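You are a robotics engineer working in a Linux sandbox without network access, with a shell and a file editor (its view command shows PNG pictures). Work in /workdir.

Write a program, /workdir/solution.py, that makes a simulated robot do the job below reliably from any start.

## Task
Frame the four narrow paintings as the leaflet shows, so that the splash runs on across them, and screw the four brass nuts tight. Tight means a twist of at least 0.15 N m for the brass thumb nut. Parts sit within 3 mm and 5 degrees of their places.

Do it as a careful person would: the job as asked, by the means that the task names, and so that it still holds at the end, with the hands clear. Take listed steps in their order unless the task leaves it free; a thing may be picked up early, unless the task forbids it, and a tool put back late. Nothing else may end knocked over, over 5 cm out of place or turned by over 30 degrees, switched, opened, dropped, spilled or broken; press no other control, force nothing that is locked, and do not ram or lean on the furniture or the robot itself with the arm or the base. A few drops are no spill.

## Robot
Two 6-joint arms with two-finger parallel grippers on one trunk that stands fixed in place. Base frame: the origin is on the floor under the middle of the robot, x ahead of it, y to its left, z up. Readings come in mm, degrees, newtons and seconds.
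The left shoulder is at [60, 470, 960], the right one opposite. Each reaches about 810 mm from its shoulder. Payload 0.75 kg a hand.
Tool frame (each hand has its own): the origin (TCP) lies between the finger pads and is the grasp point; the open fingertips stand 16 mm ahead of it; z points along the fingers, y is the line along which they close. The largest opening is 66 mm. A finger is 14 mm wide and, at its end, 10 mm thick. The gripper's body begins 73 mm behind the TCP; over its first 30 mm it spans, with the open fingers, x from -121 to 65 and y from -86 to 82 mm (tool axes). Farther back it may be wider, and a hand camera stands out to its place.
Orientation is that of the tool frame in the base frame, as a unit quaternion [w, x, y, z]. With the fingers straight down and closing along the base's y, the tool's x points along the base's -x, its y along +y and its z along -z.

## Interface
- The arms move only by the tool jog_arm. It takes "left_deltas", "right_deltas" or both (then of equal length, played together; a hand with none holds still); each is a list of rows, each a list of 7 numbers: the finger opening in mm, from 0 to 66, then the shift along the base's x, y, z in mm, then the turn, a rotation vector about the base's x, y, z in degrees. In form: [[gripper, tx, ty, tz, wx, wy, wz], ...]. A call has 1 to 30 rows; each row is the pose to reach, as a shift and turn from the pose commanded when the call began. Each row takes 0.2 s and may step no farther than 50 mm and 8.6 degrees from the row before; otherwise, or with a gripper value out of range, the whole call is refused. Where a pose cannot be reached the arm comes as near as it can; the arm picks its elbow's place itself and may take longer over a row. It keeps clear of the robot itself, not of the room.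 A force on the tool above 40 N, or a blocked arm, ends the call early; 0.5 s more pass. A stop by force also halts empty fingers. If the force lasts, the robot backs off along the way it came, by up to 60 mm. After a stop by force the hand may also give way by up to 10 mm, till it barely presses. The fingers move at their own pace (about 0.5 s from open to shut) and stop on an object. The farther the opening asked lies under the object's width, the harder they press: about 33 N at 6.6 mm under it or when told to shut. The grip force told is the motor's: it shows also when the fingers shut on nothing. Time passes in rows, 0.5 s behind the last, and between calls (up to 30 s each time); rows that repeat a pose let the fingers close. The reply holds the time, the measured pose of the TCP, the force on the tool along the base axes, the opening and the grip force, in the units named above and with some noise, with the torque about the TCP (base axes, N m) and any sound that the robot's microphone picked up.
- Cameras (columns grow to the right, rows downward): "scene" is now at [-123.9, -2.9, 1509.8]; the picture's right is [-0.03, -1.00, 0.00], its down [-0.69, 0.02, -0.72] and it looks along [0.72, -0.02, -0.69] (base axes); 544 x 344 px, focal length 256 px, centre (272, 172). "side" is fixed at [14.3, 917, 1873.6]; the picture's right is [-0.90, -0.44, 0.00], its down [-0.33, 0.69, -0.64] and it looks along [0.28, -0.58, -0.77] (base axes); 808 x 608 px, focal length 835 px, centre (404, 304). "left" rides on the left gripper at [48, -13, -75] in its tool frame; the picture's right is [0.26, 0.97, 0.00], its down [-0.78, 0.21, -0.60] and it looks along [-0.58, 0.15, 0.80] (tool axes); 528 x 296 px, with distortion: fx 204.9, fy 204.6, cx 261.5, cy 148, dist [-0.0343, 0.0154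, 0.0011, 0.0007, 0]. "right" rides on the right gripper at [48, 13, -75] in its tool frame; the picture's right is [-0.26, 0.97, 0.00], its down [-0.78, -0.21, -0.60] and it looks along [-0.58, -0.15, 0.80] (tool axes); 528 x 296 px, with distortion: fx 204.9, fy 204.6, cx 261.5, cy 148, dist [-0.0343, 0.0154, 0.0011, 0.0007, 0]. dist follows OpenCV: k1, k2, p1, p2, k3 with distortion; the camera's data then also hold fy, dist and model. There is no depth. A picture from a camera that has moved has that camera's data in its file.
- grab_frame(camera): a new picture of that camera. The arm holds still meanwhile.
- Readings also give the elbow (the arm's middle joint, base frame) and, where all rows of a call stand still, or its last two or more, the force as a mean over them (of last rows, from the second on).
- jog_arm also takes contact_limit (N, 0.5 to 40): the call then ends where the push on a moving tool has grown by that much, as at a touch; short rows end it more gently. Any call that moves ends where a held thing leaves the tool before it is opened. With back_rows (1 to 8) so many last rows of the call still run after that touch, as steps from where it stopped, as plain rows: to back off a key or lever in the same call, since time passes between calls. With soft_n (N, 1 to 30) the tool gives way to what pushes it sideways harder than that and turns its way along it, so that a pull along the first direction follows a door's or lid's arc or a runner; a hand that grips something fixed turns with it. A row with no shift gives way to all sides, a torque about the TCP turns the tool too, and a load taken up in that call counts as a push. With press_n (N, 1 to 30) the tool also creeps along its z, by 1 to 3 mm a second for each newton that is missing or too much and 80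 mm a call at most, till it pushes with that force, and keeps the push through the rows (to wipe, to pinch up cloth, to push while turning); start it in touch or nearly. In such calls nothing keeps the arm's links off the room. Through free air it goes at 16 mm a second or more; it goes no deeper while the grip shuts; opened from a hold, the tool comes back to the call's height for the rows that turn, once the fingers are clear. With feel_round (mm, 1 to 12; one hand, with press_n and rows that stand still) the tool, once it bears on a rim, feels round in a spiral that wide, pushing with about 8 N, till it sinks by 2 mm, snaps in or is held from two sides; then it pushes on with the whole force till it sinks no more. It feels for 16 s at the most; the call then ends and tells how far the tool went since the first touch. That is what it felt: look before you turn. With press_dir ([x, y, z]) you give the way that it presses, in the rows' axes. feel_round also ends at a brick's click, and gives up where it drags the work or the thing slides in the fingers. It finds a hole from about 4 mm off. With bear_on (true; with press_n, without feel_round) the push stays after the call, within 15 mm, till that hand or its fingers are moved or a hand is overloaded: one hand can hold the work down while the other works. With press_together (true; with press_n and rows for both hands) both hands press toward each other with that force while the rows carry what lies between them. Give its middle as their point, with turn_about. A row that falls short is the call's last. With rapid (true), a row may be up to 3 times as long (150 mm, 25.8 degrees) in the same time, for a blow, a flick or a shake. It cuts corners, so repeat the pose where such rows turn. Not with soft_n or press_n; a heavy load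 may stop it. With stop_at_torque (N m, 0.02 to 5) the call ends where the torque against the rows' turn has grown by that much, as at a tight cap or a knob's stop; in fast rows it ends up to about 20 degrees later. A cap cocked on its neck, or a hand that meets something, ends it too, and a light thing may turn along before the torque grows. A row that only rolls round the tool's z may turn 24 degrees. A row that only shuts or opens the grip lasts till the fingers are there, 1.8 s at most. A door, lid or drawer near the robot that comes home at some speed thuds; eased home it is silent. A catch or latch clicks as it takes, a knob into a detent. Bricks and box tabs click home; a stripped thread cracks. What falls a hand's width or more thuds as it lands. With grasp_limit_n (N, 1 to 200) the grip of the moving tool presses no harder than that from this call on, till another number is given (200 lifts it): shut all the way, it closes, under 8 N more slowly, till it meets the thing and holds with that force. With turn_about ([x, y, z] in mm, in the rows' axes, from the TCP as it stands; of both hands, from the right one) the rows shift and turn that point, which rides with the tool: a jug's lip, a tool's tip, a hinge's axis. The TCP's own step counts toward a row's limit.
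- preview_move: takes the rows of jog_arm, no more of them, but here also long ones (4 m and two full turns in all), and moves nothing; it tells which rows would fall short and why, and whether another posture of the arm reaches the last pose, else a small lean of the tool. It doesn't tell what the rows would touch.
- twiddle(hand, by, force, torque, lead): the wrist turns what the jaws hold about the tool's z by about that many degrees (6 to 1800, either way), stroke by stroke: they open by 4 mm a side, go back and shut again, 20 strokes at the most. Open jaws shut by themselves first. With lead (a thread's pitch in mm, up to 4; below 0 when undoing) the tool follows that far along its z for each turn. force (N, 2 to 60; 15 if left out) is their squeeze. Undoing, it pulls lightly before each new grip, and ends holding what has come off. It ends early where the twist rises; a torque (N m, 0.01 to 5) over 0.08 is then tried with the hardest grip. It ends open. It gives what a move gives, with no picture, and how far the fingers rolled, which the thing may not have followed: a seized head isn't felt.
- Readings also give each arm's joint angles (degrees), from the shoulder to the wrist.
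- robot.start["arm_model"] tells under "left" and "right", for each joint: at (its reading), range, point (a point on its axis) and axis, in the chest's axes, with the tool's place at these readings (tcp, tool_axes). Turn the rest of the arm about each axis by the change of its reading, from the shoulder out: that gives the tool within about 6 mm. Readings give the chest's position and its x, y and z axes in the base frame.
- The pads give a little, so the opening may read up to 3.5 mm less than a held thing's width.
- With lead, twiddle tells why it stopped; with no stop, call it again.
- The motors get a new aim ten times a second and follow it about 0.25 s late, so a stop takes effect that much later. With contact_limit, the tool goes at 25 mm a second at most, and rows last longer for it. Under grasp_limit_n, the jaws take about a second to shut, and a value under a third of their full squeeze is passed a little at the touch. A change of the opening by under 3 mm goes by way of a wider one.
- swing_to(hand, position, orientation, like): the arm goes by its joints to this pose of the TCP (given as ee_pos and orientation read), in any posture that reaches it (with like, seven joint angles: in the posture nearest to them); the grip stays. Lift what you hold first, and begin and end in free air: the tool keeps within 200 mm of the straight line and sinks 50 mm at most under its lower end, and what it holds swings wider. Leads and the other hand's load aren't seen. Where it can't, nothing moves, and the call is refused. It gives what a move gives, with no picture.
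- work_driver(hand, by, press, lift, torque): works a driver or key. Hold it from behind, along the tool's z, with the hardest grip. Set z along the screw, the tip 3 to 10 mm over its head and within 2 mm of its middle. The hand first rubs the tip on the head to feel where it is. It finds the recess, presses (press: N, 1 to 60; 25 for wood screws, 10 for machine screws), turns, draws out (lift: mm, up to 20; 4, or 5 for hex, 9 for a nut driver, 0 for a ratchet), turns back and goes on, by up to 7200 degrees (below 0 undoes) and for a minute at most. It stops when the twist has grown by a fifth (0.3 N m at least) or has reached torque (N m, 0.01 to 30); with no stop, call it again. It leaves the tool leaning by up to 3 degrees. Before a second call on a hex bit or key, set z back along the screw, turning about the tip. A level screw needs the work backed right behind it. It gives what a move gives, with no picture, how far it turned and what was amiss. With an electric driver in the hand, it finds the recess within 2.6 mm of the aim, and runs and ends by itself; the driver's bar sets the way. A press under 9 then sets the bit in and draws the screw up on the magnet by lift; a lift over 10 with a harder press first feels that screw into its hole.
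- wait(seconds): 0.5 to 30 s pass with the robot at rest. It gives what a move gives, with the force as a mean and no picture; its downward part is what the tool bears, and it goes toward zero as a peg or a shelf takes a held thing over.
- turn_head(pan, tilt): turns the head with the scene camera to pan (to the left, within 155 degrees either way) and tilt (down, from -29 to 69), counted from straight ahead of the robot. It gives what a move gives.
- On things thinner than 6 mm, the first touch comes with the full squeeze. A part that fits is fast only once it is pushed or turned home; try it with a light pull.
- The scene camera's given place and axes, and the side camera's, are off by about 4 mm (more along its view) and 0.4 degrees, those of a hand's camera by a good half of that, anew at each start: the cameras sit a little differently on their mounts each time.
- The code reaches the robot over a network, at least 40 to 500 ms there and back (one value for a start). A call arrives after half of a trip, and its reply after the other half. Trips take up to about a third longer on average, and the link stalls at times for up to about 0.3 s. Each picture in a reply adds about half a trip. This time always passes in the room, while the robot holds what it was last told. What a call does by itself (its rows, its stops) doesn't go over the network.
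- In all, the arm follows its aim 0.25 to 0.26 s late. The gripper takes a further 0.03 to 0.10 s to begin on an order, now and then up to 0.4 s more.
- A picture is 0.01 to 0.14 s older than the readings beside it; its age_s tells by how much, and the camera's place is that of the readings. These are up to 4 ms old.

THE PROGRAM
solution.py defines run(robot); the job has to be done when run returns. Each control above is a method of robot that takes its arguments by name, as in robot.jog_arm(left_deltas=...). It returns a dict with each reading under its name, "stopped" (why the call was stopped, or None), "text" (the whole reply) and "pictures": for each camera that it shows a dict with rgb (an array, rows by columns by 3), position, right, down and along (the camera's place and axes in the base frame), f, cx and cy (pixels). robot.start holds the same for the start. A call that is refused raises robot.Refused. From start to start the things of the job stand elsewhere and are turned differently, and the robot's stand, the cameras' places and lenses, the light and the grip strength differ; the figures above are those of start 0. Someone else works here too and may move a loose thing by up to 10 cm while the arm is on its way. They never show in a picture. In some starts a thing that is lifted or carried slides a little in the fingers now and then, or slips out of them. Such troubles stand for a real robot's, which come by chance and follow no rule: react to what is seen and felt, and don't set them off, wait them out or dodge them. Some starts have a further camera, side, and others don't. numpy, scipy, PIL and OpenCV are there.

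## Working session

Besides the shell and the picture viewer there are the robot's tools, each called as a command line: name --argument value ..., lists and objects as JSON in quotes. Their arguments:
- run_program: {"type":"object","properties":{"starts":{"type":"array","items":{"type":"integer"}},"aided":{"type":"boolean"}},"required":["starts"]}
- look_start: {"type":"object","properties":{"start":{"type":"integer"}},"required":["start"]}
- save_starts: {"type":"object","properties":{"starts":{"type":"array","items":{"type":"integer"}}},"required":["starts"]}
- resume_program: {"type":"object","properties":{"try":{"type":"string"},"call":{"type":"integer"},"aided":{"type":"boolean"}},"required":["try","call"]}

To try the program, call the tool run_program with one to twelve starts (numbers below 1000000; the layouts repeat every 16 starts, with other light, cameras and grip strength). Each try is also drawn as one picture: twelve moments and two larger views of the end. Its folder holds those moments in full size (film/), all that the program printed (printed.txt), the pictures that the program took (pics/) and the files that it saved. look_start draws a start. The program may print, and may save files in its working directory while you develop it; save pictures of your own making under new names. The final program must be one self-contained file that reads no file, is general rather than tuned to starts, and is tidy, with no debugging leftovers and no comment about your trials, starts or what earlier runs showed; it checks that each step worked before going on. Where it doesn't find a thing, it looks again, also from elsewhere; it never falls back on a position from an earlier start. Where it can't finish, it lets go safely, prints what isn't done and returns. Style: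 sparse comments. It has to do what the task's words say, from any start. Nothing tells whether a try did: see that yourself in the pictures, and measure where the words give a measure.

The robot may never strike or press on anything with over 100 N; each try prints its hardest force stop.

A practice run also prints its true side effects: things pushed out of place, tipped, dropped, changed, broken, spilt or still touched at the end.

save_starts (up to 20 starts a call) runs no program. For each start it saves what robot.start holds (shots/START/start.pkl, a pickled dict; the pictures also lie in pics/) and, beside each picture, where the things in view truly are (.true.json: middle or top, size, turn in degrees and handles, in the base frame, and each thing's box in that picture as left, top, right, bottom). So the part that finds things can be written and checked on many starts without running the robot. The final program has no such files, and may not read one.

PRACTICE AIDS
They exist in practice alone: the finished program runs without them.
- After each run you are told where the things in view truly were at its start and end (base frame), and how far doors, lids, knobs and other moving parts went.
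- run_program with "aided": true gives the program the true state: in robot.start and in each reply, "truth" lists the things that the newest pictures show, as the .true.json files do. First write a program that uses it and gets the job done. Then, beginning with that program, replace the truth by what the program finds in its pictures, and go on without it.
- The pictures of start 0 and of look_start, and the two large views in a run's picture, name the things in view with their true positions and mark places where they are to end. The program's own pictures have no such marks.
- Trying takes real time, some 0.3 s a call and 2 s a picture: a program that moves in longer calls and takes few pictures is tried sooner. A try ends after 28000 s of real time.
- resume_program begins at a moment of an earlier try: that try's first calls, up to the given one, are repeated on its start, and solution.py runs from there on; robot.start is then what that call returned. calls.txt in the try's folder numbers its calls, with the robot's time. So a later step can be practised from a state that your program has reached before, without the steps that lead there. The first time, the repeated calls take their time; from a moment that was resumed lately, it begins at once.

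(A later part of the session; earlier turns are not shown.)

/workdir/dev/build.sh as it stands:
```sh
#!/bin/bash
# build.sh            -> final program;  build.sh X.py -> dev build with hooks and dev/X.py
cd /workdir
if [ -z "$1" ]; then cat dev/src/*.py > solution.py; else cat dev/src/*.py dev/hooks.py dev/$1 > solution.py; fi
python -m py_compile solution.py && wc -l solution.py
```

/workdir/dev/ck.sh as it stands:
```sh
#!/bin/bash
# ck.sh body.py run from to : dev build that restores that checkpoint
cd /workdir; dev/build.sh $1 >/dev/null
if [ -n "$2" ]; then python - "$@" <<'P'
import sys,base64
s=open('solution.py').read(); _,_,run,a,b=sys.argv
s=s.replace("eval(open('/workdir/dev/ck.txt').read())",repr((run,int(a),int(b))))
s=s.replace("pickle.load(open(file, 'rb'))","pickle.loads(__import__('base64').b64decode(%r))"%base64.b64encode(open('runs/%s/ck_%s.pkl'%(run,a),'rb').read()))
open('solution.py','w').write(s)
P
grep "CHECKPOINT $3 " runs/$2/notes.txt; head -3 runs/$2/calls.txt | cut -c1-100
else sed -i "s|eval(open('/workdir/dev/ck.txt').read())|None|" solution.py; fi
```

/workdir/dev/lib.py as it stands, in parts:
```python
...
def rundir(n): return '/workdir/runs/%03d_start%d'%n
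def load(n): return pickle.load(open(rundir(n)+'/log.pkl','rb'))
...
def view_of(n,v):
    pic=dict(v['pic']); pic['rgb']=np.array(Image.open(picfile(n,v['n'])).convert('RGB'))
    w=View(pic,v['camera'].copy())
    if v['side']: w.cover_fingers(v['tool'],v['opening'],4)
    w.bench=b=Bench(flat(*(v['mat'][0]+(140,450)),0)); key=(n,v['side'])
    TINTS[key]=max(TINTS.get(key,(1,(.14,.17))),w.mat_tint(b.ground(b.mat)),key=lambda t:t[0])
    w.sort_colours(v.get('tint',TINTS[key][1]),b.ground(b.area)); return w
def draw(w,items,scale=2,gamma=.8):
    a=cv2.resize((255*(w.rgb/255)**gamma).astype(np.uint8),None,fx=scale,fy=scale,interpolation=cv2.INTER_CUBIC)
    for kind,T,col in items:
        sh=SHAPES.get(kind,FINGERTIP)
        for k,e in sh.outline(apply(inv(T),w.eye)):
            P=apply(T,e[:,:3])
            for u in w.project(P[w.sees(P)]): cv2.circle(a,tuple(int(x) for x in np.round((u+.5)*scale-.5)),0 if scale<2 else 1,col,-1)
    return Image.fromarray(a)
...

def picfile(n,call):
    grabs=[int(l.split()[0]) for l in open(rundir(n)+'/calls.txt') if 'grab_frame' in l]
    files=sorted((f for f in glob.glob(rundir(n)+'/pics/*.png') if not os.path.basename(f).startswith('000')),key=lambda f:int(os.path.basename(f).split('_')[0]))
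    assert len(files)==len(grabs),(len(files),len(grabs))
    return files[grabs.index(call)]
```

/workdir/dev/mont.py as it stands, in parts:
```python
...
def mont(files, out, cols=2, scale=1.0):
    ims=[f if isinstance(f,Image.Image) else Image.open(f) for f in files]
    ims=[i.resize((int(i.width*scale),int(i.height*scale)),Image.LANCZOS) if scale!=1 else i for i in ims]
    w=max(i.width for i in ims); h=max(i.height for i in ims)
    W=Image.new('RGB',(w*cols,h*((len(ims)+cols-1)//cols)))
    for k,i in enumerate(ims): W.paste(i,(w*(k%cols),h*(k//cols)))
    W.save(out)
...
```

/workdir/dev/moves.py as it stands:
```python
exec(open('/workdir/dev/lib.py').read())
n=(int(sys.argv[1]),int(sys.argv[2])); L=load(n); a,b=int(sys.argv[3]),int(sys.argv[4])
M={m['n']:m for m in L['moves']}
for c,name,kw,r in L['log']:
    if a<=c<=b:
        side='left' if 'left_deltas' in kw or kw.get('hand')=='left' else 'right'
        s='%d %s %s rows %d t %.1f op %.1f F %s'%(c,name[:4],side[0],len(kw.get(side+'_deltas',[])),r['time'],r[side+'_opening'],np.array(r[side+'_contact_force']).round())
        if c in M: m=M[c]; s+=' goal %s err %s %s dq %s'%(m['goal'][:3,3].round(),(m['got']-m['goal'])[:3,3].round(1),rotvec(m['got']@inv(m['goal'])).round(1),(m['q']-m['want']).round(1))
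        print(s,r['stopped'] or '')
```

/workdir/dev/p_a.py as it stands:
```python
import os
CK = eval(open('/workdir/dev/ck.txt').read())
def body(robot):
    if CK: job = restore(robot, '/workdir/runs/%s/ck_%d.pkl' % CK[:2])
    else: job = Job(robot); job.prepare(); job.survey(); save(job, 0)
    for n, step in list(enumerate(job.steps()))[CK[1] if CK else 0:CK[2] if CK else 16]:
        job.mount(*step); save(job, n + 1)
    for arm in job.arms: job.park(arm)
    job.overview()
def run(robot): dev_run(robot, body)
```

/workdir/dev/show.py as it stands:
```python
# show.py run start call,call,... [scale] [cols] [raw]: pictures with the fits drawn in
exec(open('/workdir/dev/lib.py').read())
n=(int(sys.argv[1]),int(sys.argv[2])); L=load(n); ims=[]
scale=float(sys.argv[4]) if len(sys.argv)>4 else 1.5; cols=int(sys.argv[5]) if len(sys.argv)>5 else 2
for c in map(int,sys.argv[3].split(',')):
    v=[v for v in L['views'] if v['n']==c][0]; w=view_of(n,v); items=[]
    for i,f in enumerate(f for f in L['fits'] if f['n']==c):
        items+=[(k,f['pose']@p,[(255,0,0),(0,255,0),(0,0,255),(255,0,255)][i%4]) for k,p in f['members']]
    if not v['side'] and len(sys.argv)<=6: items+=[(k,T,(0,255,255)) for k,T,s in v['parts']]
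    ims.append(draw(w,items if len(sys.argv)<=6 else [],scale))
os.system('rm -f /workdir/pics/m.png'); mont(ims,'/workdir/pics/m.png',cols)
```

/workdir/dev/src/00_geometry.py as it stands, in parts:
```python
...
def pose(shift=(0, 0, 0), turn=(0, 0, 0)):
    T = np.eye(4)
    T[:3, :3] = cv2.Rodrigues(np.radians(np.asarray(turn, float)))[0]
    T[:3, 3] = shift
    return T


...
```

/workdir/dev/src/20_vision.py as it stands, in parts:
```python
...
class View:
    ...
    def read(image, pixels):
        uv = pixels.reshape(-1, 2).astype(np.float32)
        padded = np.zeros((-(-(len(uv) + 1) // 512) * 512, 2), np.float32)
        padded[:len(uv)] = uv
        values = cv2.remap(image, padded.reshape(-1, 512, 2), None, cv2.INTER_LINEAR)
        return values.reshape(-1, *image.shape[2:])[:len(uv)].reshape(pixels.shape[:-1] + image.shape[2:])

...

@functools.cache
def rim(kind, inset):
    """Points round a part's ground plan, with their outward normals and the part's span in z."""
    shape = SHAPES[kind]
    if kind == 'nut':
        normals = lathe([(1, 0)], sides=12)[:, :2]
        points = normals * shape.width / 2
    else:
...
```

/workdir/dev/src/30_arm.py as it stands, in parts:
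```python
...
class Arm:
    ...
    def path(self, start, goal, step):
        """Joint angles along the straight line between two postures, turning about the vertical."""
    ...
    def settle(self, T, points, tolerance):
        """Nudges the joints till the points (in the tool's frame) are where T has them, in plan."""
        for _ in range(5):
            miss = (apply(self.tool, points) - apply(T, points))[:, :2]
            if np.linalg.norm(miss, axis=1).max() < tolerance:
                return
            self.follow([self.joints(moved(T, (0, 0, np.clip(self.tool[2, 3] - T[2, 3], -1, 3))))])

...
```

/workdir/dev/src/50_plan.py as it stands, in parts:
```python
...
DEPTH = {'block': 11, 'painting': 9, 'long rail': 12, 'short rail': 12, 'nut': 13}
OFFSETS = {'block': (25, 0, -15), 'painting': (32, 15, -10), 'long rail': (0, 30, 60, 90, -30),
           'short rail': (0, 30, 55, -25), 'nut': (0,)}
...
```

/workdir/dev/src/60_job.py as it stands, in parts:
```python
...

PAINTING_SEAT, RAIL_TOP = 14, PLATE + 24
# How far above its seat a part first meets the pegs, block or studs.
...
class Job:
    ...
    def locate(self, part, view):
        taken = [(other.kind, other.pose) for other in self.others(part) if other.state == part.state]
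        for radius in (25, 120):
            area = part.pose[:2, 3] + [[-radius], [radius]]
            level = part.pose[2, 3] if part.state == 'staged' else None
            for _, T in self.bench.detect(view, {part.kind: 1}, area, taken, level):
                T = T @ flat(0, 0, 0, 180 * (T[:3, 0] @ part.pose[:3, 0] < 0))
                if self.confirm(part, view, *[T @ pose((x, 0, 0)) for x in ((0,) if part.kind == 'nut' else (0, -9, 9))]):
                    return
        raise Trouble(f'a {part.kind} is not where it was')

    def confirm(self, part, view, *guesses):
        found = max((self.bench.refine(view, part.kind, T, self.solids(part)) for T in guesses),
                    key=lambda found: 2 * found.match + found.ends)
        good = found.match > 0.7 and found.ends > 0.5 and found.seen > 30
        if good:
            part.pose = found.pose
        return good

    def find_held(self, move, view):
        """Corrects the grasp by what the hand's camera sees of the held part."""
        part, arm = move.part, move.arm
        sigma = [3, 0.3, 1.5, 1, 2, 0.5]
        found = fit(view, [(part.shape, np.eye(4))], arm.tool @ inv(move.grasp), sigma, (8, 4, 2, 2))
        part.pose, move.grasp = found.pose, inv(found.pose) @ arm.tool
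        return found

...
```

resume_program --try "011_start3" --call 91 --aided true

```text
start 3: the program ran to its end; ended at 212 s after 39 calls; force stops 0; side effects: none; picture: runs/014_start3/film.png
truly, at the start (base frame, mm): frame backboard middle [403.0, -55.0, 765.0], turned -90.0 degrees; mounting block middle [313.0, -310.0, 753.0], turned -90.0 degrees; narrow painting middle [489.0, 220.0, 754.0], turned 0.0 degrees; mounting block middle [381.0, -310.0, 753.0], turned -90.0 degrees; narrow painting middle [323.0, 220.0, 754.0], turned -180.0 degrees; mounting block middle [449.0, -310.0, 753.0], turned -90.0 degrees; narrow painting middle [629.0, 216.0, 754.0], turned -106.0 degrees; mounting block middle [597.0, -308.0, 753.0], turned 67.0 degrees; narrow painting middle [410.0, 445.0, 752.0], turned -8.0 degrees; long frame rail middle [552.0, -55.0, 758.0], turned -90.0 degrees; short frame rail middle [423.0, -418.0, 758.0], turned 0.0 degrees; long frame rail middle [602.0, -55.0, 758.0], turned -90.0 degrees; short frame rail middle [364.0, -485.0, 758.0], turned -170.0 degrees; brass thumb nut middle [638.0, 350.0, 752.0], turned -55.0 degrees; brass thumb nut middle [548.0, 450.0, 748.0], turned 67.0 degrees; brass thumb nut middle [554.0, 360.0, 754.0], turned 154.0 degrees
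truly, at the end (base frame, mm): frame backboard middle [403.0, -55.0, 765.0], turned -90.0 degrees; mounting block middle [403.0, -22.0, 759.0], turned 180.0 degrees; narrow painting middle [489.0, 220.0, 754.0], turned 0.0 degrees; mounting block middle [404.0, -79.0, 766.0], turned 180.0 degrees; narrow painting middle [323.0, 220.0, 754.0], turned 180.0 degrees; mounting block middle [403.0, -152.0, 759.0], turned -180.0 degrees; narrow painting middle [629.0, 216.0, 754.0], turned -106.0 degrees; mounting block middle [403.0, 43.0, 759.0], turned 0.0 degrees; narrow painting middle [360.0, -11.0, 781.0], turned 1.0 degrees; long frame rail middle [552.0, -55.0, 758.0], turned -90.0 degrees; short frame rail middle [423.0, -418.0, 758.0], turned 0.0 degrees; long frame rail middle [602.0, -55.0, 758.0], turned -90.0 degrees; short frame rail middle [364.0, -485.0, 758.0], turned -170.0 degrees; brass thumb nut middle [638.0, 350.0, 752.0], turned -55.0 degrees; brass thumb nut middle [548.0, 450.0, 748.0], turned 67.0 degrees; brass thumb nut middle [554.0, 360.0, 754.0], turned 154.0 degrees
.arm))
    ~~~~~~~~~~~^^^^^^^^^^^^^^^^^^^^^^^^^^^
  File "solution.py", line 1057, in locate
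    raise Trouble(f'a {part.kind} is not where it was')
<run_path>.Trouble: a painting is not where it was

calls 39 sim 211 real 100
```

```bash
cd /workdir && cat > dev/n.sh <<'E'
#!/bin/bash
# n.sh run [pattern to drop]
grep -v "^ *File\|~~\|^    \|${2:-xxxx}" /workdir/runs/$1/notes.txt | sed 's/  */ /g; s/\[ /[/g; s/ \]/]/g' | cut -c1-150
E
chmod +x dev/n.sh; dev/n.sh 014_start3
```

```text
[0 0] plan block right p0 o25 r0 c1 at [452. -306. 746.]
[3 146] fit block m 0.98 e 0.98 n 299 d [2.4 -0.3 -1.6 -0.2 0.1 0.1] sd [0.3 0.1 0.6 0.5 0.3 0.2]
[3 146] fit block m 0.78 e 0.21 n 316 d [-0.3 -0.2 -1. -0.3 0. 0.1] sd [0.8 0.1 0.9 0.5 0.3 0.2]
[3 146] fit block m 0.98 e 0.98 n 299 d [-6.5 -0.3 -1.6 -0.2 0.1 0.1] sd [0.3 0.1 0.6 0.5 0.3 0.2]
[3 146] plan block right p0 o25 r0 c1 at [451. -305. 744.]
[5 149] fit block m 0.87 e 0.99 n 425 d [-1.7 -0.8 1.3 -0.3 -0.2 -0.] sd [0.1 0.1 0.4 0.5 0.2 0.1]
[10 157] fit block m 0.98 e 1.00 n 329 d [-0.1 -0. 1.7 0.3 0.2 -0.2] sd [0.1 0.1 0.3 0.8 0.3 0.1]
[10 157] fit board m 0.76 e 0.95 n 605 d [-2.1 0.1 0.9 0.5 0.2 -0.1] sd [0.5 0.2 0.1 0.1 0.2 0.1]
[12 159] fit block m 0.98 e 0.90 n 329 d [0. -0. -0. -0. -0. -0.] sd [0.1 0.1 0.3 0.8 0.3 0.1]
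[12 159] fit board m 0.58 e 1.00 n 443 d [0.9 -0.2 0.2 0. -0.1 0.] sd [0.6 0.2 0.1 0.1 0.2 0.1]
[13 161] settled [0.3 0. 15.6 -0.1 -0.1 -0.1]
[14 163] entered [0. -0.5 4.5 0.3 -0.2 -0.1]
[15 164] home [0.8 -0. 0.6 0.1 -0.3 0.]
[16 164] fit block m 0.98 e 0.87 n 327 d [0.7 -0.1 -0.3 0.2 0.3 0.] sd [0.1 0.1 0.3 0.8 0.3 0.1]
[16 164] fit board m 0.65 e 1.00 n 434 d [0.5 0.3 0.5 0.1 0.1 -0.2] sd [0.5 0.2 0.1 0.1 0.1 0.1]
[18 168] put [1.4 -0.1 0.1 0.2 -0.2 0.1]
[18 168] CHECKPOINT 4 call 18
[18 168] plan painting left>(359,-6,767,90) p0 o32 r0 c9 at [413. 449. 740.]
[21 176] fit painting m 0.86 e 0.37 n 363 d [2. 0.4 1.8 -1.2 0.5 0.9] sd [0.5 0.4 0.7 1.7 0.4 0.2]
[21 176] fit painting m 0.68 e 0.44 n 333 d [2. 1.1 -2.3 -0.3 -3.8 0.2] sd [0.8 0.5 0.9 1.7 0.5 0.2]
[21 176] fit painting m 0.99 e 1.00 n 384 d [-0.8 0.9 4.1 -0.4 3.9 0.6] sd [0.3 0.4 0.6 1.6 0.4 0.1]
[21 176] plan painting left>(359,-6,767,90) p0 o32 r0 c9 at [412. 447. 744.]
[23 180] fit painting m 1.00 e 1.00 n 455 d [0.3 0. -0.2 0.8 -0.2 0.1] sd [0.1 0.2 0.2 0.9 0.2 0.1]
[27 188] fit painting m 0.68 e 0.70 n 416 d [-0.6 0.7 2.2 0.1 1.3 -0.9] sd [0.1 0.1 0.2 0.5 0.2 0.1]
[27 188] fit board m 0.89 e 1.00 n 773 d [1. -0.6 0.5 -0.1 0.3 0.1] sd [0.2 0.1 0.2 0.1 0.2 0.1]
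[30 192] fit painting m 0.97 e 1.00 n 445 d [-0.5 -0.5 2.1 0.1 5.1 0.6] sd [0.1 0.1 0.2 0.5 0.1 0.1]
[30 192] fit board m 0.86 e 1.00 n 926 d [-0. 0. 0.5 -0.1 0.2 0.] sd [0.1 0.1 0.1 0. 0.1 0.1]
[32 196] put [-1.8 -0.8 5.7 0. 5.6 0.6]
[32 196] plan painting right p0 o32 r0 c0 at [361. -7. 767.]
[35 205] fit painting m 0.19 e 0.21 n 316 d [-2.5 -0.7 0.2 -0. -0. -1.3] sd [0.5 0.5 0.8 0.4 0.3 0.4]
[35 205] fit painting m 0.21 e 0.30 n 324 d [1.8 -1.2 -0. 0. 0. -0.4] sd [0.4 0.5 1. 0.4 0.3 0.4]
[35 205] fit painting m 0.17 e 0.10 n 296 d [-3. -1.3 0. 0. -0. -0.2] sd [0.7 0.6 1. 0.4 0.3 0.6]
[35 205] fit painting m 0.84 e 0.80 n 258 d [1.9 2.5 0.1 -0.1 -0. -1.6] sd [0.8 0.2 1. 0.4 0.3 0.2]
[35 205] fit painting m 0.36 e 0.01 n 250 d [0.1 1.9 0. -0. -0. -0.2] sd [3.5 0.3 1. 0.4 0.3 0.4]
[35 205] fit painting m 0.53 e 0.04 n 266 d [-1. 2.3 0. -0. 0. -1.7] sd [1.2 0.2 1. 0.4 0.3 0.2]
[35 205] plan painting right p0 o32 r0 c0 at [413. -119. 767.]
[37 209] fit painting m 0.37 e 0.28 n 491 d [3.8 -0.4 1.6 -0. -0.1 1.] sd [0.3 0.2 0.6 0.4 0.2 0.2]
[39 211] fit painting m 0.47 e 0.12 n 378 d [1.2 0.2 0. -0. -0. 0.3] sd [0.9 0.2 0.9 0.4 0.3 0.3]
[39 211] fit painting m 0.26 e 0.01 n 397 d [-0.1 -0.6 -0.2 0. 0. 2.7] sd [3.9 0.3 1. 0.4 0.3 0.5]
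[39 211] fit painting m 0.47 e 0.12 n 375 d [-7.1 0.2 -0.6 -0. 0. 0.3] sd [1. 0.2 1. 0.4 0.3 0.3]
[39 211] fit painting m 0.58 e 1.00 n 264 d [-2.2 -2.3 0.2 -0. 0. 1.2] sd [0.6 0.9 1. 0.4 0.3 0.4]
[39 211] fit painting m 0.58 e 1.00 n 263 d [6.5 -2.5 -0.1 0. 0. 1.2] sd [0.6 0.9 1. 0.4 0.3 0.4]
[39 211] fit painting m 0.49 e 0.17 n 244 d [-0.8 -2.1 0.1 -0. 0. 1.1] sd [1.3 0.9 1. 0.4 0.3 0.5]
[39 211] Traceback (most recent call last):
<run_path>.Trouble: a painting is not where it was
```

```bash
cd /workdir && dev/ck.sh p_a.py && python dev/show.py 14 3 27,35 1.3
```

```text
Traceback (most recent call last):
  File "/workdir/dev/show.py", line 6, in <module>
    v=[v for v in L['views'] if v['n']==c][0]; w=view_of(n,v); items=[]
                                                 ~~~~~~~^^^^^
  File "<string>", line 11, in view_of
  File "<string>", line 51, in picfile
AssertionError: (12, 45)
```

View /workdir/pics/m.png

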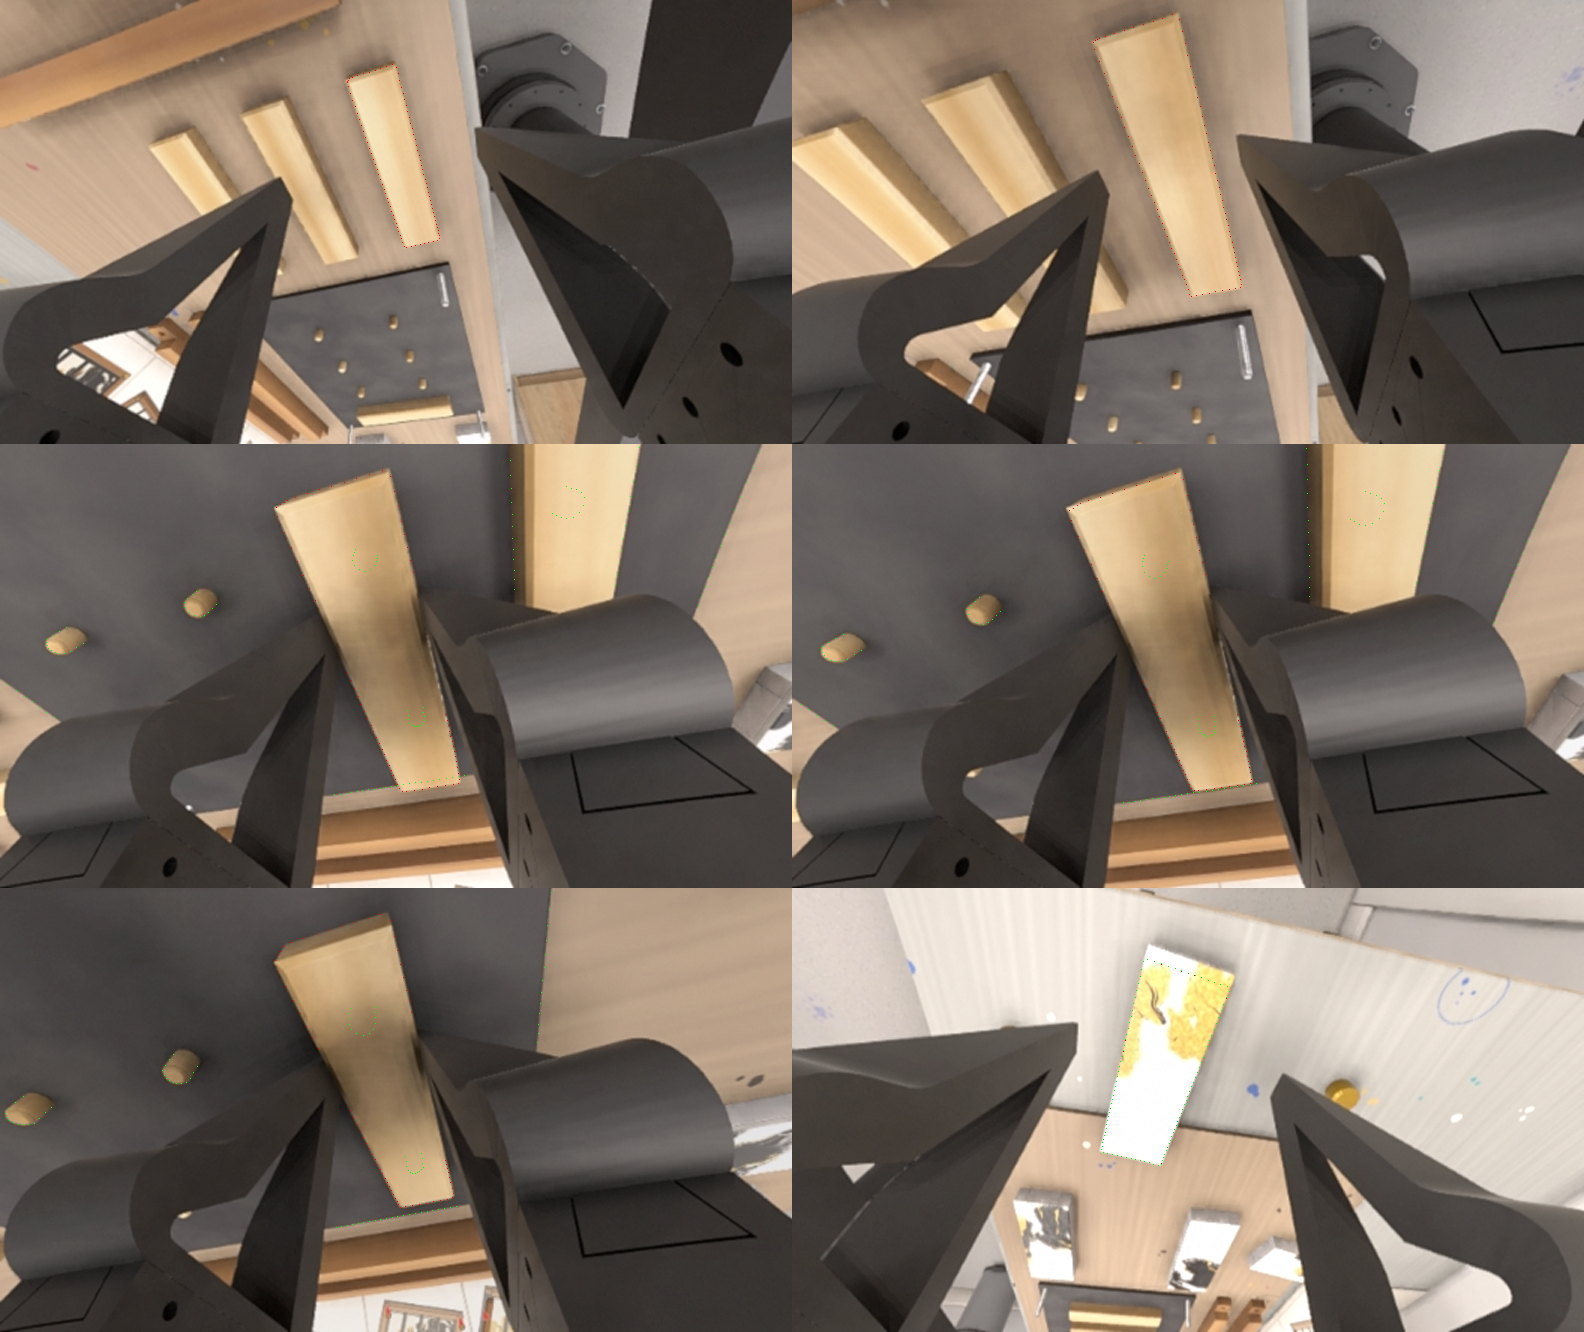

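```bash
cd /workdir && python - <<'E'
s=open('dev/lib.py').read()
a=s.index("def picfile")
s=s[:a]+'''@functools.cache
def _pics(n):
    files=sorted((f for f in glob.glob(rundir(n)+'/pics/*.png') if not os.path.basename(f).startswith('000')),key=lambda f:int(os.path.basename(f).split('_')[0]))
    calls=[v['n'] for v in load(n)['views']]
    return dict(zip(calls,files[-len(calls):]))
def picfile(n,call): return _pics(n)[call]
'''
open('dev/lib.py','w').write(s)
s=open('dev/show.py').read().replace("n=(int(sys.argv[1])","os.system('rm -f /workdir/pics/m.png'); n=(int(sys.argv[1])")
open('dev/show.py','w').write(s)
E
python dev/show.py 14 3 27,35 1.3
```

```text
(no output)
```

View /workdir/pics/m.png

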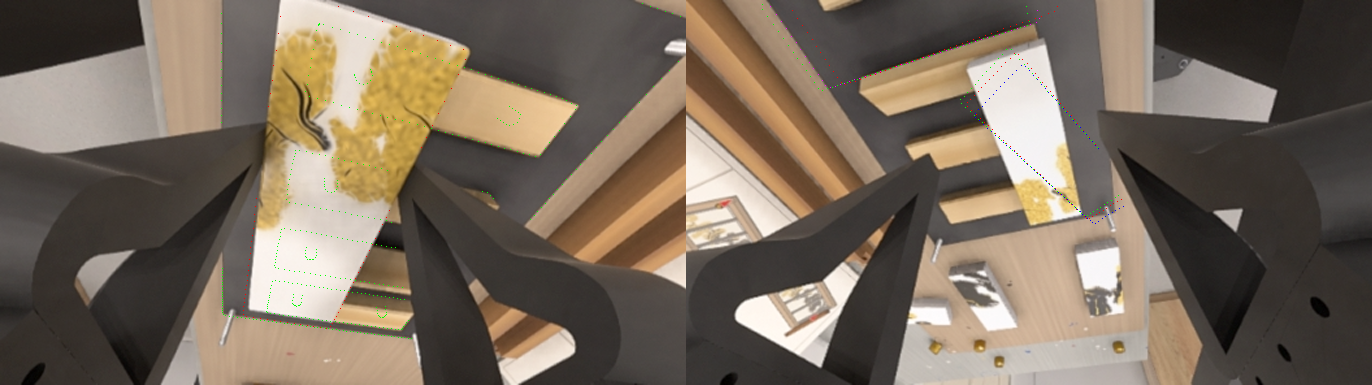

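```bash
cd /workdir && python - <<'E'
p='dev/src/60_job.py'; s=open(p).read()
s=s.replace('''        for radius in (25, 120):
''','''        if part.state == 'staged' and self.confirm(part, view, *[part.pose @ pose((x, y, 0)) for x, y in ((0, 0), (4, 3), (-4, -3))]):
            return
        for radius in (25, 120):
''')
s=s.replace("sigma = [3, 0.3, 1.5, 1, 2, 0.5]","sigma = [3, 0.3, 2, 1, 3, 0.5]").replace("sigma, (8, 4, 2, 2))","sigma, (10, 6, 4, 2, 2))")
open(p,'w').write(s)
p='dev/src/50_plan.py'; s=open(p).read()
s=s.replace("'painting': (32, 15, -10)","'painting': (37, 15, -10)").replace("'block': (25, 0, -15)","'block': (27, 0, -15)")
open(p,'w').write(s)
E
sed -i 's/if CK else 16\]/if CK else 12]/' dev/p_a.py; dev/ck.sh p_a.py
```

```text
(no output)
```

run_program --starts '[3,1]' --aided true

```text
start 3: the program ran to its end; ended at 436 s after 261 calls; force stops 0; side effects: fr short1 is still touched; picture: runs/015_start3/film.png
truly, at the start (base frame, mm): frame backboard middle [403.0, -55.0, 765.0], turned -90.0 degrees; mounting block middle [313.0, -310.0, 753.0], turned -90.0 degrees; narrow painting middle [489.0, 220.0, 754.0], turned 0.0 degrees; mounting block middle [381.0, -310.0, 753.0], turned -90.0 degrees; narrow painting middle [323.0, 220.0, 754.0], turned -180.0 degrees; mounting block middle [449.0, -310.0, 753.0], turned -90.0 degrees; narrow painting middle [629.0, 216.0, 754.0], turned -106.0 degrees; mounting block middle [597.0, -308.0, 753.0], turned 67.0 degrees; narrow painting middle [410.0, 445.0, 752.0], turned -8.0 degrees; long frame rail middle [552.0, -55.0, 758.0], turned -90.0 degrees; short frame rail middle [423.0, -418.0, 758.0], turned 0.0 degrees; long frame rail middle [602.0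, -55.0, 758.0], turned -90.0 degrees; short frame rail middle [364.0, -485.0, 758.0], turned -170.0 degrees; brass thumb nut middle [638.0, 350.0, 752.0], turned -55.0 degrees; brass thumb nut middle [548.0, 450.0, 748.0], turned 67.0 degrees; brass thumb nut middle [554.0, 360.0, 754.0], turned 154.0 degrees
truly, at the end (base frame, mm): frame backboard middle [404.0, -56.0, 765.0], turned -90.0 degrees; mounting block middle [405.0, -24.0, 759.0], turned -180.0 degrees; narrow painting middle [404.0, 41.0, 763.0], turned -90.0 degrees; narrow painting middle [405.0, -24.0, 763.0], turned -90.0 degrees; mounting block middle [404.0, -89.0, 759.0], turned 180.0 degrees; narrow painting middle [404.0, -89.0, 763.0], turned -90.0 degrees; mounting block middle [405.0, 41.0, 759.0], turned 0.0 degrees; narrow painting middle [404.0, -154.0, 763.0], turned -90.0 degrees; long frame rail middle [307.0, -56.0, 764.0], turned -90.0 degrees; short frame rail middle [423.0, -418.0, 758.0], turned 0.0 degrees; long frame rail middle [502.0, -56.0, 764.0], turned -90.0 degrees; short frame rail middle [345.0, -7.0, 823.0], turned -89.0 degrees; brass thumb nut middle [638.0, 350.0, 752.0], turned -55.0 degrees; brass thumb nut middle [548.0, 450.0, 748.0], turned 67.0 degrees; brass thumb nut middle [554.0, 360.0, 754.0], turned 154.0 degrees; brass thumb nut middle [310.0, 447.0, 748.0], turned 17.0 degrees
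.pose
           ~~~~~~~~~~~~~~~~^^^^^^^^^^^^^^^^^
  File "solution.py", line 1044, in track_board
    raise Trouble('the frame is not where it was')
<run_path>.Trouble: the frame is not where it was

calls 261 sim 436 real 720

start 1: the program ran to its end; ended at 347 s after 214 calls; force stops 0; side effects: none; picture: runs/015_start1/film.png
truly, at the start (base frame, mm): frame backboard middle [403.0, -5.0, 765.0], turned -90.0 degrees; mounting block middle [313.0, -260.0, 753.0], turned -90.0 degrees; narrow painting middle [489.0, 270.0, 754.0], turned 0.0 degrees; mounting block middle [428.0, -320.0, 753.0], turned 2.0 degrees; narrow painting middle [301.0, 248.0, 754.0], turned -12.0 degrees; mounting block middle [459.0, -510.0, 751.0], turned -121.0 degrees; narrow painting middle [630.0, 299.0, 754.0], turned -152.0 degrees; mounting block middle [584.0, -256.0, 753.0], turned 119.0 degrees; narrow painting middle [406.0, 270.0, 754.0], turned 0.0 degrees; long frame rail middle [552.0, -5.0, 758.0], turned -90.0 degrees; short frame rail middle [423.0, -368.0, 758.0], turned 0.0 degrees; long frame rail middle [602.0, -5.0, 758.0], turned -90.0 degrees; short frame rail middle [423.0, -420.0, 758.0], turned 0.0 degrees; brass thumb nut middle [629.0, 415.0, 754.0], turned -162.0 degrees; brass thumb nut middle [419.0, 471.0, 748.0], turned -59.0 degrees; brass thumb nut middle [369.0, 470.0, 748.0], turned 47.0 degrees
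truly, at the end (base frame, mm): frame backboard middle [403.0, -5.0, 765.0], turned -90.0 degrees; mounting block middle [403.0, -38.0, 759.0], turned 180.0 degrees; narrow painting middle [403.0, 93.0, 763.0], turned -91.0 degrees; mounting block middle [403.0, 27.0, 759.0], turned 0.0 degrees; narrow painting middle [403.0, 27.0, 763.0], turned -90.0 degrees; mounting block middle [403.0, 92.0, 759.0], turned 179.0 degrees; narrow painting middle [402.0, -38.0, 763.0], turned -90.0 degrees; mounting block middle [402.0, -103.0, 759.0], turned 180.0 degrees; narrow painting middle [402.0, -103.0, 763.0], turned -90.0 degrees; long frame rail middle [552.0, -5.0, 758.0], turned -90.0 degrees; short frame rail middle [423.0, -368.0, 758.0], turned 0.0 degrees; long frame rail middle [602.0, -5.0, 758.0], turned -90.0 degrees; short frame rail middle [423.0, -420.0, 758.0], turned 0.0 degrees; brass thumb nut middle [629.0, 415.0, 754.0], turned -162.0 degrees; brass thumb nut middle [419.0, 471.0, 748.0], turned -59.0 degrees; brass thumb nut middle [369.0, 470.0, 748.0], turned 47.0 degrees
arm))
    ~~~~~~~~~~~^^^^^^^^^^^^^^^^^^^^^^^^^^^
  File "solution.py", line 1059, in locate
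    raise Trouble(f'a {part.kind} is not where it was')
<run_path>.Trouble: a long rail is not where it was

calls 214 sim 347 real 516
```

```bash
cd /workdir; dev/n.sh 015_start3 "fit\|spread\|CHECK" | sed -n '3,$p' | awk '/plan/{if($0 ~ /plan/ && p==0){printf "\n%s", substr($0,1,60)}; p=1; next}{p=0; $1="";$2=""; printf " |%s", $0}' | cut -c1-330; echo; dev/n.sh 015_start3 | awk '/plan long/{f=1} f' | grep fit | cut -c1-120; dev/n.sh 015_start1 | tail -10
```

```text
[41 71] plan block right p10 o27 r0 c3 at [597. -304. 746.] |  settled [-0.3 -0.2 16.5 -0. 0. 0.] |  entered [-0.4 -0.6 0.5 0. 0.1 0.] |  home [0.7 0.9 0.6 0.1 -0.2 -0.1] |  put [0.8 0.8 0.2 0.2 -0.2 0.]
[59 101] plan block right p0 o27 r0 c1 at [314. -307. 746.] |  settled [0.5 0.3 17. -0.1 -0.1 0.] |  entered [-0. -0.7 4.1 -0.1 0. -0.1] |  home [0.2 -0.1 0.6 0. 0.1 -0.1] |  put [1.1 -0.2 0.1 0.2 -0.1 -0.1]
[77 128] plan block right p0 o27 r0 c1 at [452. -306. 746.] |  settled [1.1 0.9 18.6 0.1 -0.1 -0.] |  entered [-0.7 -0.6 4. -0.2 0.1 0.] |  home [-0.2 0.1 0.1 0.1 0.1 0.] |  put [0.7 0. -0.5 -0.1 -0.1 0.]
[99 161] plan block right p0 o27 r0 c1 at [385. -308. 746.] |  settled [0.3 0.2 16.7 0.1 0.1 -0.] |  entered [-0.3 -1.3 4. -0.1 0.1 -0.1] |  home [0.4 -0.5 0.1 0. -0. -0.1] |  put [1.1 -0.6 -0. 0.1 0.1 -0.1]
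[118 189] plan painting left>(359,-6,767,89) p0 o37 r0 c9 at |  put [1.4 0.1 0.5 0.6 -0. 0.8]
[132 216] plan painting right p0 o37 r0 c0 at [360. -7. 767. |  settled [0.1 0.1 10.8 0. 0. -0.] |  entered [-1.1 -0.7 -1.3 -0.1 0.3 0.2] |  home [-0.1 -0.2 -3.7 -0. 0. 0.] |  put [-0.1 -0.3 -3.8 0.2 0.1 0.]
[151 248] plan painting left p35 o37 r4 c8 at [632. 220. 746 |  settled [-0.5 0.4 9.4 0.2 0.2 -0.2] |  entered [-0.7 -1.9 -0.1 -0.2 0.2 -0.2] |  home [-1.3 -1.2 -1.4 0.1 0.2 -0.3] |  put [-4.6 -1.2 -1.5 -2.1 -0.4 -0.2]
[172 283] plan painting left p10 o37 r0 c1 at [325. 222. 746 |  settled [-0. -0.3 14.1 -0.1 0.1 -0.] |  entered [-0.7 0.3 1. -0.1 -0.1 0.] |  home [0. -0.9 -2.1 -0.2 -0. 0.] |  put [0.1 -1. -3.9 0.3 -0.2 0.]
[191 311] plan painting left p0 o37 r0 c1 at [489. 223. 746. |  settled [-0.4 -0.7 7.9 -0.1 0.1 -0.3] |  entered [-0.6 -0.8 1.9 -0. 0. -0.] |  home [-1. -0.9 -0.2 -0.3 -0.1 -0.3] |  put [-1.5 -0.7 -0.6 -0.8 1.8 -0.2]
[211 341] plan long rail right p20 o30 r0 c5 at [553. -53. 7 |  settled [-0.5 -0.3 37.2 -0.1 0.2 0.1] |  entered [0.8 -1.2 36.7 -0.2 -0.6 0.1] |  wiggled [-0.7 -0.1 22.7 -0.2 0.6 0.3] |  home [0.3 -0.1 4.5 -0.2 -0.2 0.2] |  put [0.8 -0.2 5.2 -0.2 0. 0.3]
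[232 380] plan long rail right p20 o60 r-7 c10 at [600. -52. |  settled [-0.5 0.4 38.1 -0.2 0.1 0.2] |  entered [0.1 -1.2 35.1 -0.8 -0.2 0.4] |  wiggled [1.6 -4.1 34.3 -0.9 -0.5 -0.2] |  wiggled [-1.5 0.9 19.4 0.7 0.5 -0.7] |  home [-1.4 0.2 0.7 0.5 0.2 -0.6] |  put [-1.5 -0.2 1.1 1.7 -3.5 -0.5]
[253 419] plan short rail right>(345,0,776,90) p0 o0 r0 c9 a |  Traceback (most recent call last): |  frame is not where it was | 

[214 350] fit long rail m 0.57 e 1.00 n 355 d [-1.8 -0.1 -0.5 -0.3 0. -0.4] sd [2.3 0.2 0.9 0.6 0.2 0.1]
[214 350] fit long rail m 0.96 e 1.00 n 361 d [5.2 0.2 -0.9 -1.9 -0.1 -0.5] sd [2.4 0.2 0.9 0.5 0.2 0.1]
[214 350] fit long rail m 0.61 e 0.54 n 372 d [-0. -0.2 0.9 0.9 0. -0.5] sd [4. 0.2 1. 0.6 0.2 0.1]
[216 352] fit long rail m 1.00 e 1.00 n 371 d [-1.6 1.5 1.7 1.2 -0. 0.3] sd [2.2 0.1 0.7 0.5 0.2 0.1]
[220 359] fit long rail m 1.00 e 1.00 n 227 d [-0.5 -0.2 0.2 0.1 -0.4 -0.2] sd [2.8 0.1 0.7 0.9 0.4 0.2]
[220 359] fit board m 0.89 e 0.87 n 831 d [-3.4 -1.5 -5.4 -0.1 -0.5 0.] sd [0.1 0.2 0.2 0.2 0.2 0.1]
[222 361] fit long rail m 1.00 e 1.00 n 229 d [0.3 0. 0.4 -0.1 -0.6 0.] sd [2.8 0.1 0.7 0.9 0.4 0.2]
[222 361] fit board m 0.86 e 0.99 n 753 d [0.5 -0.4 -4.8 -0. -0.1 -0.1] sd [0.2 0.3 0.3 0.2 0.3 0.1]
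[230 376] fit long rail m 1.00 e 1.00 n 228 d [0.5 -0.1 0.7 -0.1 0. 0.1] sd [2.8 0.1 0.7 0.9 0.4 0.2]
[230 376] fit board m 0.91 e 1.00 n 529 d [0.3 1.6 -4.8 0.2 -0.2 -0.] sd [0.2 0.2 0.2 0.1 0.1 0.1]
[234 384] fit long rail m 0.97 e 0.48 n 374 d [-5. 0.4 -1.1 -0.5 0. 0.1] sd [1.1 0.2 0.8 0.5 0.2 0.1]
[234 384] fit long rail m 0.99 e 0.72 n 383 d [-0.7 0.5 -0.4 -0.7 -0.1 0.1] sd [1. 0.2 0.8 0.5 0.2 0.1]
[234 384] fit long rail m 0.88 e 0.15 n 380 d [-1. 0.5 -0.7 -0.5 -0. 0.] sd [3.7 0.2 0.9 0.5 0.2 0.1]
[236 387] fit long rail m 1.00 e 1.00 n 401 d [0.5 0.4 0.2 -0. -0.1 0.1] sd [2.5 0.1 0.6 0.5 0.2 0.1]
[240 393] fit long rail m 1.00 e 1.00 n 228 d [0.7 0.1 0.6 -0.2 -0.1 0.3] sd [2.8 0.2 0.6 0.9 0.3 0.1]
[240 393] fit board m 0.70 e 0.44 n 894 d [0.6 -2.8 -1.3 -0.7 1. 2.] sd [0.2 0.5 0.5 0.2 0.2 0.1]
[242 395] fit long rail m 1.00 e 1.00 n 229 d [0. 0. 0.1 0. -0.1 -0.] sd [2.8 0.2 0.6 0.9 0.3 0.1]
[242 395] fit board m 0.60 e 0.57 n 762 d [-0.2 0.1 -0.8 -0.5 0.7 0.3] sd [0.3 0.7 0.6 0.3 0.3 0.1]
[251 416] fit long rail m 0.82 e 0.89 n 236 d [-0.3 -0.3 3. 0.6 -4. 0.1] sd [2.8 0.2 0.8 0.9 0.4 0.2]
[251 416] fit board m 0.57 e 0.90 n 562 d [0.1 3.3 0.7 -0.2 0. -1.] sd [0.4 1.1 0.6 0.2 0.3 0.2]
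[255 424] fit short rail m 0.99 e 1.00 n 367 d [-0.4 -0.9 -0.8 -3.4 -0.7 0.1] sd [2.7 0.1 2.8 0.9 1.3 0.1]
[255 424] fit short rail m 0.66 e 1.00 n 367 d [5.2 0.7 2.9 -1. -0.3 -0.1] sd [2.8 0.5 2.8 1.6 1.5 0.2]
[255 424] fit short rail m 0.99 e 1.00 n 368 d [-5.1 -1.1 -4. -2.7 0. 0.] sd [2.7 0.1 2.7 0.9 1.3 0.1]
[257 428] fit short rail m 0.98 e 1.00 n 405 d [1.1 1. -0.6 3.7 -0.3 -0.1] sd [2.5 0.2 2. 1.1 0.9 0.2]
[261 436] fit short rail m 1.00 e 1.00 n 249 d [-1.3 -0.3 2.6 0.8 0.1 0.1] sd [2.1 0.1 0.9 0.8 0.7 0.2]
[261 436] fit board m 0.49 e 0.69 n 1001 d [0.8 -3.8 0.3 -0. -0.1 -0.6] sd [0.1 0.1 0.4 0.2 0.2 0.1]
[211 338] plan long rail right p28 o30 r0 c7 at [550. 1. 746.]
[214 347] fit long rail m 0.59 e 0.65 n 340 d [-0. 0.2 1.3 1.1 0.1 -0.2] sd [4. 0.2 1. 0.6 0.2 0.1]
[214 347] fit long rail m 0.69 e 1.00 n 334 d [-1. 0.2 1.4 1.4 0.1 -0.2] sd [2.6 0.2 0.8 0.5 0.2 0.1]
[214 347] fit long rail m 0.64 e 0.92 n 345 d [-4.6 0.1 1.4 1.3 0.1 -0.2] sd [1. 0.2 1. 0.6 0.2 0.1]
[214 347] fit long rail m 0.62 e 0.65 n 340 d [-0. 0. 1.2 1.1 0.1 -0.2] sd [4. 0.2 1. 0.6 0.2 0.1]
[214 347] fit long rail m 0.68 e 1.00 n 334 d [-0.8 -0. 1.4 1.3 0.1 -0.1] sd [2.6 0.2 0.8 0.6 0.2 0.1]
[214 347] fit long rail m 0.63 e 0.92 n 345 d [-4.6 -0. 1.3 1.2 0.1 -0.2] sd [1. 0.2 1. 0.6 0.2 0.1]
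[214 347] Traceback (most recent call last):
<run_path>.Trouble: a long rail is not where it was
```

```bash
cd /workdir && sed -i 's/^PAINTING_SEAT, RAIL_TOP = 14,/PAINTING_SEAT, RAIL_TOP = 9,/' dev/src/60_job.py
python - <<'E'
exec(open('/workdir/dev/lib.py').read())
os.system('rm -f pics/m.png'); ims=[]
for n,c,i in (((15,1),214,1),((15,3),255,0)):
    L=load(n); v=[v for v in L['views'] if v['n']==c][0]; w=view_of(n,v); f=[f for f in L['fits'] if f['n']==c][i]
    ims.append(draw(w,[(f['members'][0][0],f['pose'],(0,255,0))],2).crop((200,0,900,592)))
mont(ims,'pics/m.png',2)
E
```

```text
(no output)
```

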